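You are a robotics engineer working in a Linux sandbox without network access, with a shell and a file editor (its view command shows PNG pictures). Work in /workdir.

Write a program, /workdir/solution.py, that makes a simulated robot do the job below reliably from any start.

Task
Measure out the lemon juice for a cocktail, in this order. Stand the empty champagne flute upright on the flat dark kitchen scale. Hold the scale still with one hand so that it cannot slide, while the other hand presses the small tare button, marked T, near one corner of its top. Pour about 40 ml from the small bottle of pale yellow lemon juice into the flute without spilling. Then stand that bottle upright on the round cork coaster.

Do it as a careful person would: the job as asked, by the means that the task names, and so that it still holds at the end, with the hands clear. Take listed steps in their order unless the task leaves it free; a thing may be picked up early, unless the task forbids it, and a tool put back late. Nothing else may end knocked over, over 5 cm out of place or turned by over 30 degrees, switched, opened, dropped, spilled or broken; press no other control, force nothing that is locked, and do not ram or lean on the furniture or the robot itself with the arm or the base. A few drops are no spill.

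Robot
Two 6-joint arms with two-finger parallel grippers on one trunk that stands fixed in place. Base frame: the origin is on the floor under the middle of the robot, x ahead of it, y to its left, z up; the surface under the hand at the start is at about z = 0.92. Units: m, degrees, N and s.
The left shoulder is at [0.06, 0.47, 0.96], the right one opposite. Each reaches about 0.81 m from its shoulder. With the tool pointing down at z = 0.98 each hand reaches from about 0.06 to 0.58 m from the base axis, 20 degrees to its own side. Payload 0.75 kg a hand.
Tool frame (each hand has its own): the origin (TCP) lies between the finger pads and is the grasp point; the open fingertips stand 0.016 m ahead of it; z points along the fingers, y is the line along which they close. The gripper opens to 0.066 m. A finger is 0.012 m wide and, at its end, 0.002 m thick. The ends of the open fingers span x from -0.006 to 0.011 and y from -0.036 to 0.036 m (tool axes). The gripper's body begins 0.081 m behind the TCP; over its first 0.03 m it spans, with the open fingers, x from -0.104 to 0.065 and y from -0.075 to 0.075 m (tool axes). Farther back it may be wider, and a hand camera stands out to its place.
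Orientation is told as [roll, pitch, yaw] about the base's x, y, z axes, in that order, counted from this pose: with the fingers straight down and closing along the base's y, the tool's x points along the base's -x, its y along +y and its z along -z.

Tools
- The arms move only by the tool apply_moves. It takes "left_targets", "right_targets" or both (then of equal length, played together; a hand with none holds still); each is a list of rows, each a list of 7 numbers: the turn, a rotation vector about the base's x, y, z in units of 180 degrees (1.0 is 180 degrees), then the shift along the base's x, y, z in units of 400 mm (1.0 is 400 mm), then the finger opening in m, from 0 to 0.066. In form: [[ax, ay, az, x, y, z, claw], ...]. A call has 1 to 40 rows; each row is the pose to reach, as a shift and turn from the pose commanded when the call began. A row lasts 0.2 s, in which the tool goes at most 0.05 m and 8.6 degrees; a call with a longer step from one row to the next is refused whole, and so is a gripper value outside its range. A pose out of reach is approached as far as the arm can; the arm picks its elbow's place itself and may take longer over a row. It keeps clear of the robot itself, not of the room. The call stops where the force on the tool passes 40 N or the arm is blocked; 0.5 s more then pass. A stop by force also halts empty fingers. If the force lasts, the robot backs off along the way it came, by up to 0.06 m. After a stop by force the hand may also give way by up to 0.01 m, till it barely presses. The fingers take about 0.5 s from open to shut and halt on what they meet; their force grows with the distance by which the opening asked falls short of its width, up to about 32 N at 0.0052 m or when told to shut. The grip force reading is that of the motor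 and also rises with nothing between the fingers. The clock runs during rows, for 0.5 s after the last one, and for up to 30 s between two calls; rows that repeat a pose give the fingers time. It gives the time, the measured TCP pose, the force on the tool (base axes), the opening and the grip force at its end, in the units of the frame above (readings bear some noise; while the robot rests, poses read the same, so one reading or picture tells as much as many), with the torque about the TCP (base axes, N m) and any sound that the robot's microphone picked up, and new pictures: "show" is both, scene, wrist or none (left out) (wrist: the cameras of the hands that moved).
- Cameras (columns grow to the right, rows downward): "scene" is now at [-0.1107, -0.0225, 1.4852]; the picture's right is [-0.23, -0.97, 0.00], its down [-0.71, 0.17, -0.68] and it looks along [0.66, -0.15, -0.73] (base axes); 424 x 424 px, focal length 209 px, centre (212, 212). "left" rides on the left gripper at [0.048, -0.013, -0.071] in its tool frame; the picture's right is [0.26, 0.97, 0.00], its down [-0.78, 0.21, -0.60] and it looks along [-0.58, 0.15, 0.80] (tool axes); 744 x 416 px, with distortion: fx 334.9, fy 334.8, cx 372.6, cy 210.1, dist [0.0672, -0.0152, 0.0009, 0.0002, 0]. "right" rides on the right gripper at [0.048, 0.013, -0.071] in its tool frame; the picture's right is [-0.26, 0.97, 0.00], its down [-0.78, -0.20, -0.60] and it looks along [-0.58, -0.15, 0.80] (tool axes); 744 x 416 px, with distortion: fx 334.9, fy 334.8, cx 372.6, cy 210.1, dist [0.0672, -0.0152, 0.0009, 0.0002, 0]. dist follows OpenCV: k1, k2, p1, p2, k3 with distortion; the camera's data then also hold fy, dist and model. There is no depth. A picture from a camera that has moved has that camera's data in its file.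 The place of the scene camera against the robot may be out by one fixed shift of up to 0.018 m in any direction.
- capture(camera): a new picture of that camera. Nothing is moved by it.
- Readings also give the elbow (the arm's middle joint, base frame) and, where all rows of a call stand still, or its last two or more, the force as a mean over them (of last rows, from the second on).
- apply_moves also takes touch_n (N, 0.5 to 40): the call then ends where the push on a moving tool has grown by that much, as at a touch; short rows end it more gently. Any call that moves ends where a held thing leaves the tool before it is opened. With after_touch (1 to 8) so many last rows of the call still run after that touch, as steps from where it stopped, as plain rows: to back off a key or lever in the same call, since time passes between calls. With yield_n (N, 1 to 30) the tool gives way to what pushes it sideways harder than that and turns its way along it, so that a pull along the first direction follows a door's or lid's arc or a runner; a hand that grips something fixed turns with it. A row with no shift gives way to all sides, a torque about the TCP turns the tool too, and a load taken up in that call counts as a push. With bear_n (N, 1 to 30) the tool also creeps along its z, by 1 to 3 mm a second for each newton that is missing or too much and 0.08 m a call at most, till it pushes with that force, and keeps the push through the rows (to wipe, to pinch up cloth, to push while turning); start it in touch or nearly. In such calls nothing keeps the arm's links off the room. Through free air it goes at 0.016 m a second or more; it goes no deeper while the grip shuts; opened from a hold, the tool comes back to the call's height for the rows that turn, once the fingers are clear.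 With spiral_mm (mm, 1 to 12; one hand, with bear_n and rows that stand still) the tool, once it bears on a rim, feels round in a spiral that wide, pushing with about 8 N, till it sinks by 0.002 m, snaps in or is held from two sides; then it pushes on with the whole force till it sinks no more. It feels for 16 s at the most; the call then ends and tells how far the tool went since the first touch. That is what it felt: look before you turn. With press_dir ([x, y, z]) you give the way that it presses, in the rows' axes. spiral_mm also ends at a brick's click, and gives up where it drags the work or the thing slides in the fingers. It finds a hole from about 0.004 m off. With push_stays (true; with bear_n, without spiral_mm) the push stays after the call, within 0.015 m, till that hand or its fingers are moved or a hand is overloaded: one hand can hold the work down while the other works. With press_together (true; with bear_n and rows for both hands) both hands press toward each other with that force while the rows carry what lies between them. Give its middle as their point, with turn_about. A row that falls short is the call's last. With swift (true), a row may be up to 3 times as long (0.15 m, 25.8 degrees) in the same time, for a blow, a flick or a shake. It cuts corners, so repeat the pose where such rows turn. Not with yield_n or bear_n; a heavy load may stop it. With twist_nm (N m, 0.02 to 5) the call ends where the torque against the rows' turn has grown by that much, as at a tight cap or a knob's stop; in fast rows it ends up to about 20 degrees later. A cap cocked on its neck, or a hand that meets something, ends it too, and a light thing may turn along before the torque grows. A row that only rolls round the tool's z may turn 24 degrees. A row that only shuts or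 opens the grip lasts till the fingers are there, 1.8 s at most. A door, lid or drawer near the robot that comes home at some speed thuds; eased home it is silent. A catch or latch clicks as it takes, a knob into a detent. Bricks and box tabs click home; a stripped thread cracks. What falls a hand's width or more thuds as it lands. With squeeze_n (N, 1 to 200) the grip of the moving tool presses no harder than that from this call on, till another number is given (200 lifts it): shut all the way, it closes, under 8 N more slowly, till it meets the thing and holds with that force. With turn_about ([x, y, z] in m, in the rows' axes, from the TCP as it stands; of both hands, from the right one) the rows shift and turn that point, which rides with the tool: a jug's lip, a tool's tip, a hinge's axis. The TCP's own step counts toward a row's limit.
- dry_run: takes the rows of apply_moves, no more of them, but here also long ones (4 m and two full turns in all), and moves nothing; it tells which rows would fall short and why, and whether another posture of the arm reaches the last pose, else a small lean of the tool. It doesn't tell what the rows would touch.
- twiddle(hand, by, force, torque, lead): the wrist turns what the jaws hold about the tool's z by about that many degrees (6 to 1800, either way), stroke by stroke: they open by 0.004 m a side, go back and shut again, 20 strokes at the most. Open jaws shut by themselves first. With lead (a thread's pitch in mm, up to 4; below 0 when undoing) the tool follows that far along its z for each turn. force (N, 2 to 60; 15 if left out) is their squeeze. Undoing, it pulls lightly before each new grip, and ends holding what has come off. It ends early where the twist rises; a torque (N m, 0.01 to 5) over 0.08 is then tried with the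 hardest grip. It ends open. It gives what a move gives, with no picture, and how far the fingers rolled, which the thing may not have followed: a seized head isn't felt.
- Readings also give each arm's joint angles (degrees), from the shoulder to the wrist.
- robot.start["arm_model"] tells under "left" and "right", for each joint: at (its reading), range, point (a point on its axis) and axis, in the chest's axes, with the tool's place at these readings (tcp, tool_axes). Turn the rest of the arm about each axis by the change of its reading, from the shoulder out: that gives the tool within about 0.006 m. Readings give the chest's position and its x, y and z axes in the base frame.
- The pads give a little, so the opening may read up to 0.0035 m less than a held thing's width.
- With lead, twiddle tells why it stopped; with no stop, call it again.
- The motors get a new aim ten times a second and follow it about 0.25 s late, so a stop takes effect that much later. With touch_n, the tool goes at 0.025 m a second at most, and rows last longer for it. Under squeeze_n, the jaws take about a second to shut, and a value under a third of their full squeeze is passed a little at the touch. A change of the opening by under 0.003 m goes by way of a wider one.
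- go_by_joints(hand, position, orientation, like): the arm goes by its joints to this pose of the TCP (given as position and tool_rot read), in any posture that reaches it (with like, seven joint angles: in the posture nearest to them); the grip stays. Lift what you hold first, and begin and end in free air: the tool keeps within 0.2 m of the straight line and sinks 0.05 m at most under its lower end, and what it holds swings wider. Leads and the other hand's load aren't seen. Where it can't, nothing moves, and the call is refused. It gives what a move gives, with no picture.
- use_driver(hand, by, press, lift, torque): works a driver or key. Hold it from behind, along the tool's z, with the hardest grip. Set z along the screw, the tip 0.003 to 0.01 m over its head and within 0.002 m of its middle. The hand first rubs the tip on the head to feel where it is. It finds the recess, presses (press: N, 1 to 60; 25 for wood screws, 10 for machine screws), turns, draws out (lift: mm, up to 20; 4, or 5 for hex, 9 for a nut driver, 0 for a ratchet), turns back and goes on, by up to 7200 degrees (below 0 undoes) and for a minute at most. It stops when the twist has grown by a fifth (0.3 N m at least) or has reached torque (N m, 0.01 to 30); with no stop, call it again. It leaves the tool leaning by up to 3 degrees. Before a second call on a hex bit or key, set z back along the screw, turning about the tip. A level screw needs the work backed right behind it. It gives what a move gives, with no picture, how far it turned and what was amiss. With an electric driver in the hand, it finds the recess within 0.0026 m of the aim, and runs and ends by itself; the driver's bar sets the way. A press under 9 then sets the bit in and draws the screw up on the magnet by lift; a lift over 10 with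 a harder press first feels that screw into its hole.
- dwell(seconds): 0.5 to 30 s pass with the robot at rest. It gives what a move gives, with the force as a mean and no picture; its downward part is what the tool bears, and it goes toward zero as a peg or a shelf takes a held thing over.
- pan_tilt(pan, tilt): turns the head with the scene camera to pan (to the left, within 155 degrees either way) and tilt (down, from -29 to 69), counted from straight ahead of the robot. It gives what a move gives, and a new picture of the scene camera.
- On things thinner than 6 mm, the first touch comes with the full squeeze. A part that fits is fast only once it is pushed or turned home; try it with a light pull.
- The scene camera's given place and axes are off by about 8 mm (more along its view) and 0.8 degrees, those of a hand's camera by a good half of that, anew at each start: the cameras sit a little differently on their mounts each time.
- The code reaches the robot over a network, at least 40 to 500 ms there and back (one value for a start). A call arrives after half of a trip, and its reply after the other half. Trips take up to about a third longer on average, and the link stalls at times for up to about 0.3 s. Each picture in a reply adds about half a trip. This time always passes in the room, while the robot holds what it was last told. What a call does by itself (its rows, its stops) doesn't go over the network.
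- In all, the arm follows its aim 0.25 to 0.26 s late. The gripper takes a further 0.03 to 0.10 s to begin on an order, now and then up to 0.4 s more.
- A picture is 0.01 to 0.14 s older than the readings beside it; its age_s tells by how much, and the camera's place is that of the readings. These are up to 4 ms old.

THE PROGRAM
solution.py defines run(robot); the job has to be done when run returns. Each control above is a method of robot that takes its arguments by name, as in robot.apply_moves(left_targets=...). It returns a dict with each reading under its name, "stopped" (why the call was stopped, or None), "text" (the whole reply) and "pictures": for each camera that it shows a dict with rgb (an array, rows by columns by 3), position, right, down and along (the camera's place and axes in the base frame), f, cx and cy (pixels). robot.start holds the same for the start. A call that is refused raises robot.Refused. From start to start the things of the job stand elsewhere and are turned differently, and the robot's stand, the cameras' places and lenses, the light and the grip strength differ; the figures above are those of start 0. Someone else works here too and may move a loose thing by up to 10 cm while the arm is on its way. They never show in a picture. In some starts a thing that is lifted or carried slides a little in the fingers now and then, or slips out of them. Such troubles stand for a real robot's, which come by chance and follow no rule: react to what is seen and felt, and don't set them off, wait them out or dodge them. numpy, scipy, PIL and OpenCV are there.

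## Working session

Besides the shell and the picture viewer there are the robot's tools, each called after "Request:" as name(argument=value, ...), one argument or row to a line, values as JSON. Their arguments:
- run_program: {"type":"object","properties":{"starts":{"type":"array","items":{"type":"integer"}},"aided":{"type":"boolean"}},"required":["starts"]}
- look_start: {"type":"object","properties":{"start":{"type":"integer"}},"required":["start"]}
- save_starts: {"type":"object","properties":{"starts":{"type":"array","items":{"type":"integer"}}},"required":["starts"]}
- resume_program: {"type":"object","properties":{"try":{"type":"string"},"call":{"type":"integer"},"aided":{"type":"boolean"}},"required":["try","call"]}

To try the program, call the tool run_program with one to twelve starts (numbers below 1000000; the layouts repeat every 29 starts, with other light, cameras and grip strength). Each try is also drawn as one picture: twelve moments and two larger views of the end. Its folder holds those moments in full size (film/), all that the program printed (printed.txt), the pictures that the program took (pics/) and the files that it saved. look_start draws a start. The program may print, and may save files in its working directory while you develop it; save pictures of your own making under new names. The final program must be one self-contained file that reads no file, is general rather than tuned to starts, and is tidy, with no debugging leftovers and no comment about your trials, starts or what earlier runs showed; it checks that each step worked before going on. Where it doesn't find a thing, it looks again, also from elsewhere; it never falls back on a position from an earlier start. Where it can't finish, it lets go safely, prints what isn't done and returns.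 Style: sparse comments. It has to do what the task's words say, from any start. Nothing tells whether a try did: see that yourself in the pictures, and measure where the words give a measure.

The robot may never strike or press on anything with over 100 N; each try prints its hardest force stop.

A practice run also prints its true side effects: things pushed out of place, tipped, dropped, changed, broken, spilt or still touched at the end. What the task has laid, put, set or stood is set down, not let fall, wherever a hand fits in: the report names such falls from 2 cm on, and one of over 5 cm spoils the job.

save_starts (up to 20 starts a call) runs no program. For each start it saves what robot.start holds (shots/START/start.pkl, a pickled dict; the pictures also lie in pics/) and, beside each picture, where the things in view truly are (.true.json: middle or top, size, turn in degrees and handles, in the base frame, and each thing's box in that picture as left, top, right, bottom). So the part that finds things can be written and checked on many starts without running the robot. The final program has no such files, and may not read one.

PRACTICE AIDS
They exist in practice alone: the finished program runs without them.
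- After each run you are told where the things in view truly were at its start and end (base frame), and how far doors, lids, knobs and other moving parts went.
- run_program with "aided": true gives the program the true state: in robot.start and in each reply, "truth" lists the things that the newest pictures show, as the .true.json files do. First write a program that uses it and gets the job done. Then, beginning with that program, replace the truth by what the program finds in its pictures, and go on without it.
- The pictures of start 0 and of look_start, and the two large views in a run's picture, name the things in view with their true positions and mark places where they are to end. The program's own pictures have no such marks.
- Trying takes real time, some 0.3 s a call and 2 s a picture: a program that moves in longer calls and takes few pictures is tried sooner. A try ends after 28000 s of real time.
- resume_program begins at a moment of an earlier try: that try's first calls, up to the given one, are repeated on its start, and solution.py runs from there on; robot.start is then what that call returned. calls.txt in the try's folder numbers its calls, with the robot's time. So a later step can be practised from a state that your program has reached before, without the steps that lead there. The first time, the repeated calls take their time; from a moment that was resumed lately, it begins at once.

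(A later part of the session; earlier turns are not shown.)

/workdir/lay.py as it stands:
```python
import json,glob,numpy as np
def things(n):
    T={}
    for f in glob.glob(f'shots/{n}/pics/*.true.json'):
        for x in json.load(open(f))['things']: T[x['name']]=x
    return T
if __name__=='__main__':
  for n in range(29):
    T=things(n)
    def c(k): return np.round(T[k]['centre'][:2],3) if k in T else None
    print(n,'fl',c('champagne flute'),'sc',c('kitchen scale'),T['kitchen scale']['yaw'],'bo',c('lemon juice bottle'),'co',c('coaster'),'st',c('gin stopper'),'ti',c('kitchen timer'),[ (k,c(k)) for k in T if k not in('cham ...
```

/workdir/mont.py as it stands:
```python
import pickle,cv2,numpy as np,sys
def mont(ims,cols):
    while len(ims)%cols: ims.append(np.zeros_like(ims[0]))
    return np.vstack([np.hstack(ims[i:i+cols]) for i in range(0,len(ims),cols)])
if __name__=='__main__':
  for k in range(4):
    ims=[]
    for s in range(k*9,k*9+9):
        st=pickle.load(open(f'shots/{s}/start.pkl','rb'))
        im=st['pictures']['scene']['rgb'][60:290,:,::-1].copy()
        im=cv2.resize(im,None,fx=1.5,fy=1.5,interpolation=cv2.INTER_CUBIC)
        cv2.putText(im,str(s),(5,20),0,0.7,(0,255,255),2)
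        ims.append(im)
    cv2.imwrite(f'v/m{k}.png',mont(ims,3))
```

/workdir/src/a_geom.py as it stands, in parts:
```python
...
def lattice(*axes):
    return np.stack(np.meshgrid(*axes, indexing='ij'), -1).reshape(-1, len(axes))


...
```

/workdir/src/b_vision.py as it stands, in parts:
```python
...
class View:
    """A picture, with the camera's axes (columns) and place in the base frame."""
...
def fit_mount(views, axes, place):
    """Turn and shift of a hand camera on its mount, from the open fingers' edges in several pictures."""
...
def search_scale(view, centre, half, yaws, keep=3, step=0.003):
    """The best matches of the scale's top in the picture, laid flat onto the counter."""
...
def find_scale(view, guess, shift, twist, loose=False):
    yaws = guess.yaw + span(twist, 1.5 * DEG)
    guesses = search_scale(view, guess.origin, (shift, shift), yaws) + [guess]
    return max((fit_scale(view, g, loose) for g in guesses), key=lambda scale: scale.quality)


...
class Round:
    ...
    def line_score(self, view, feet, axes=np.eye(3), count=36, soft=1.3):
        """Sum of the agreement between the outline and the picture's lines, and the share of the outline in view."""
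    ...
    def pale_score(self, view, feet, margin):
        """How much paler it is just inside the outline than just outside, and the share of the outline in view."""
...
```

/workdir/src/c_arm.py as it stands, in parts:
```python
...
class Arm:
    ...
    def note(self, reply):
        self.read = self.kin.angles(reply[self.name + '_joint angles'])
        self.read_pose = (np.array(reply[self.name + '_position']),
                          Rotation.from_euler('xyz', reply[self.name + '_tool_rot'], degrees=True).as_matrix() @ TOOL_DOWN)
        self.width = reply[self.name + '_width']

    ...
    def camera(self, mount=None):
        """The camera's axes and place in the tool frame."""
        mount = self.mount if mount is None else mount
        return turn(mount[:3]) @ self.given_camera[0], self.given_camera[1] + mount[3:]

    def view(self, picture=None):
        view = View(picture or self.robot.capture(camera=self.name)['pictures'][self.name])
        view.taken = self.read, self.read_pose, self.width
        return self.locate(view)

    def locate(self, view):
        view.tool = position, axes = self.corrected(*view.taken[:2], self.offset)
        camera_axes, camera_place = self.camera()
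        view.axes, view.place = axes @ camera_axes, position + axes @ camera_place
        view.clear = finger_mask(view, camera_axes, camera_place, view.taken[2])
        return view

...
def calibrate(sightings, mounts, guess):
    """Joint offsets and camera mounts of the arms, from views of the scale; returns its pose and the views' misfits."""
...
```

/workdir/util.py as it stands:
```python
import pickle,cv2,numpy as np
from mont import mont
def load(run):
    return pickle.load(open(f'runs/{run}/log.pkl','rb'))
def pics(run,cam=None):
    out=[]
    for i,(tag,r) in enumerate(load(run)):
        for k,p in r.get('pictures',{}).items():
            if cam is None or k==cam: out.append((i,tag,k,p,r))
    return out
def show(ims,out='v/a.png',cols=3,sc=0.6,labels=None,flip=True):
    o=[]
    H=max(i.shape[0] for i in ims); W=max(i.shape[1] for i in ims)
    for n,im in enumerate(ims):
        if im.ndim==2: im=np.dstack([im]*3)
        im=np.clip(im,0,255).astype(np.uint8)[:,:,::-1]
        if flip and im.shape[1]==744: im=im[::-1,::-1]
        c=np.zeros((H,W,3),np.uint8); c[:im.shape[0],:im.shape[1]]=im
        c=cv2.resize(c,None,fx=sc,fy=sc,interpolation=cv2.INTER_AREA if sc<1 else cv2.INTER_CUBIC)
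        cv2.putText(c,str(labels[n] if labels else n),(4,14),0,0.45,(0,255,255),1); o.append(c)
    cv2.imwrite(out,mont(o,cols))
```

View /workdir/v/a.png

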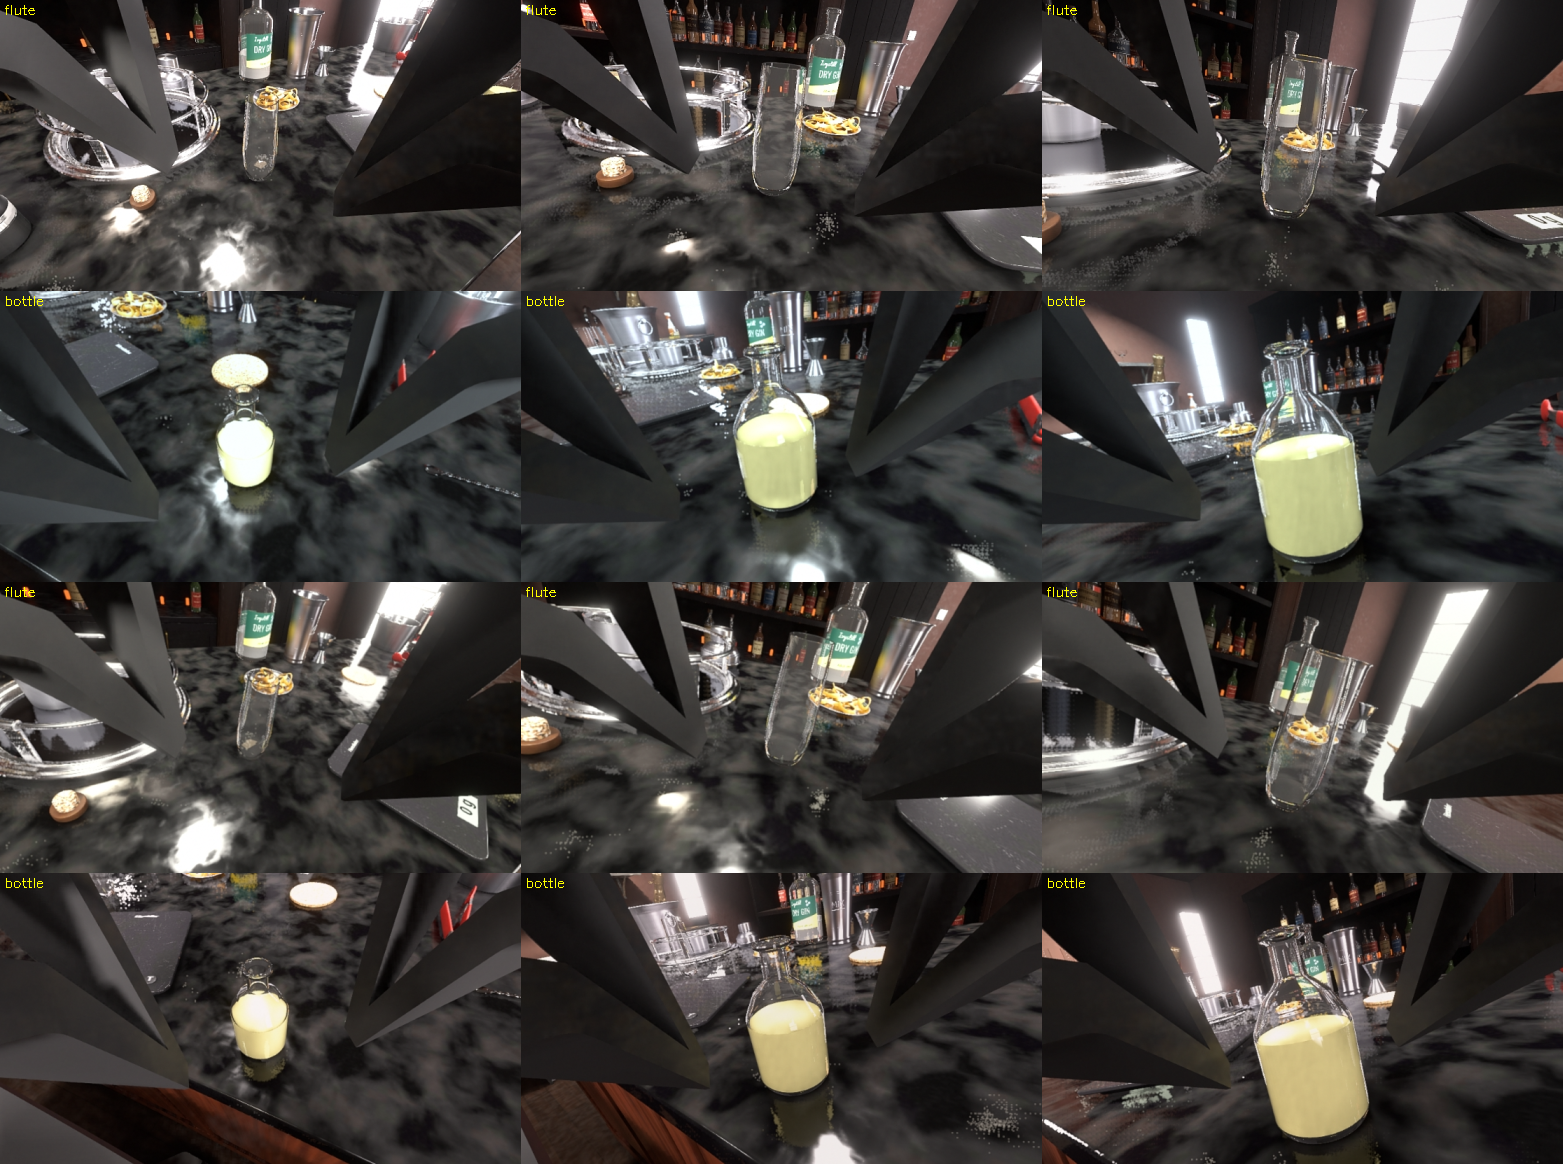

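```bash
cd /workdir && cat > t13.py <<'E'
for f in 'a_geom b_vision c_arm'.split(): exec(open(f'src/{f}.py').read())
from util import *
from lay import things
import time
np.set_printoptions(suppress=True,linewidth=220,precision=2)
class Rb: pass
out={}
for run in ('005_start4','005_start12','005_start7'):
    L=load(run); rb=Rb(); rb.start=L[0][1]; arms={s:Arm(rb,s) for s in('left','right')}
    k=arms['left'].kin; print(k.upper,k.fore,k.hand,k.shoulder,k.limits/DEG,k.home/DEG)
    T=things(int(run.split('start')[1]))
    sv=View(rb.start['pictures']['scene']); g=search_scale(sv,(.48,0),(.25,.35),np.arange(0,360,4)*DEG)[0]
    V={a:[] for a in arms.values()}
    for i,t,k,p,r in pics(run):
        if k!='scene' and i>0 and r[k+'_width']>.06: arms[k].note(r); V[arms[k]].append(arms[k].view(p))
    mounts={a:fit_mount(v,*a.camera()) for a,v in V.items()}
    for a in V: a.mount=mounts[a][0]
    S=[(a,a.locate(v),find_scale(v,g,.06,9*DEG,True)) for a in V for v in V[a][::2]]
    sc,mis=calibrate(S,mounts,g)
    d=sc.origin-T['kitchen scale']['centre']; d[2]=0
    W=[a.locate(v) for a in V for v in V[a]]
    out[run]=dict(views=[(v.rgb,v.focal,v.centre,v.lens,v.axes,v.place,v.clear>0) for v in W],T={k:np.r_[np.array(x['centre'])[:2]+d[:2],TABLE] for k,x in T.items() if 'centre' in x})
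pickle.dump(out,open('w5.pkl','wb'))
E
timeout 500 python3 t13.py
cat > t14.py <<'E'
for f in 'a_geom b_vision c_arm'.split(): exec(open(f'src/{f}.py').read())
from util import *
import time
np.set_printoptions(suppress=True,linewidth=220,precision=2)
def mk(t):
    v=View.__new__(View); v.rgb,v.focal,v.centre,v.lens,v.axes,v.place,c=t; v.clear=c.astype(np.float32); return v
D=pickle.load(open('w5.pkl','rb')); ims=[];lab=[]
def heat(s,nx,ny,k=400): return np.clip(s.reshape(nx,ny)[::-1,::-1]*k,0,255)
for run,d in D.items():
    V=[mk(t) for t in d['views']]; T=d['T']
    xs,ys=np.arange(.3,.8,.003),np.arange(-.45,.5,.003); feet=lattice(xs,ys,[TABLE])
    for name,body in(('champagne flute',FLUTE),('lemon juice bottle',JUICE),('coaster',COASTER)):
        t0=time.time(); S=np.zeros(len(feet)); N=S.copy()
        for v in V[::5]:
            s,n=body.line_score(v,feet,count=18,soft=1.8) if body is FLUTE else body.pale_score(v,feet,.004)
            S+=s;N+=n
        s=S/(N+.7); b=s.argmax(); far=gap(feet,feet[b])>.04
        print(run,name,(feet[b]-T[name])*1000,s[b].round(2),N[b].round(1),'next',s[far].max().round(2),round(time.time()-t0,1))
        ims.append(heat(s,len(xs),len(ys),250/s.max())); lab.append(name)
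show(ims,cols=3,sc=1.5,labels=lab)
E
rm -f v/a.png; timeout 500 python3 t14.py
```

```text
0.30589493294266906 0.300005699945851 0.1998065064005674 [0.06 0.47 0.96] [[-175. -104.    2. -175. -105. -175.]
 [ 175.   70.  178.  175.  126.  175.]] [  0.1  -19.24  90.8    0.05 108.94   0.08]
0.3058809899290899 0.29994267785695317 0.19970445663529893 [0.06 0.47 0.96] [[-175. -104.    2. -175. -105. -175.]
 [ 175.   70.  178.  175.  126.  175.]] [ -0.12 -19.24  90.77   0.1  108.88  -0.15]
0.30583793093728584 0.30000608327165634 0.19980370366937644 [0.06 0.47 0.96] [[-175. -104.    2. -175. -105. -175.]
 [ 175.   70.  178.  175.  126.  175.]] [ -0.06 -19.32  90.76   0.07 108.92   0.21]
005_start4 champagne flute [ 260.25 -318.05    0.  ] 0.23 2.4 next 0.19 7.4
005_start4 lemon juice bottle [-2.75 -1.05  0.  ] 0.83 4.5 next 0.28 5.8
005_start4 coaster [-1.75 -2.05  0.  ] 0.85 5.6 next 0.36 5.4
005_start12 champagne flute [-3.09  0.18  0.  ] 0.23 4.5 next 0.14 6.3
005_start12 lemon juice bottle [ 0.91 -0.82  0.  ] 0.76 6.2 next 0.27 5.2
005_start12 coaster [1.91 2.18 0.  ] 0.66 4.5 next 0.36 4.8
005_start7 champagne flute [0.31 0.49 0.  ] 0.32 4.4 next 0.18 7.0
005_start7 lemon juice bottle [-0.69  0.49  0.  ] 0.73 3.6 next 0.25 4.9
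005_start7 coaster [-2.69  2.49  0.  ] 0.71 3.2 next 0.31 5.1
```

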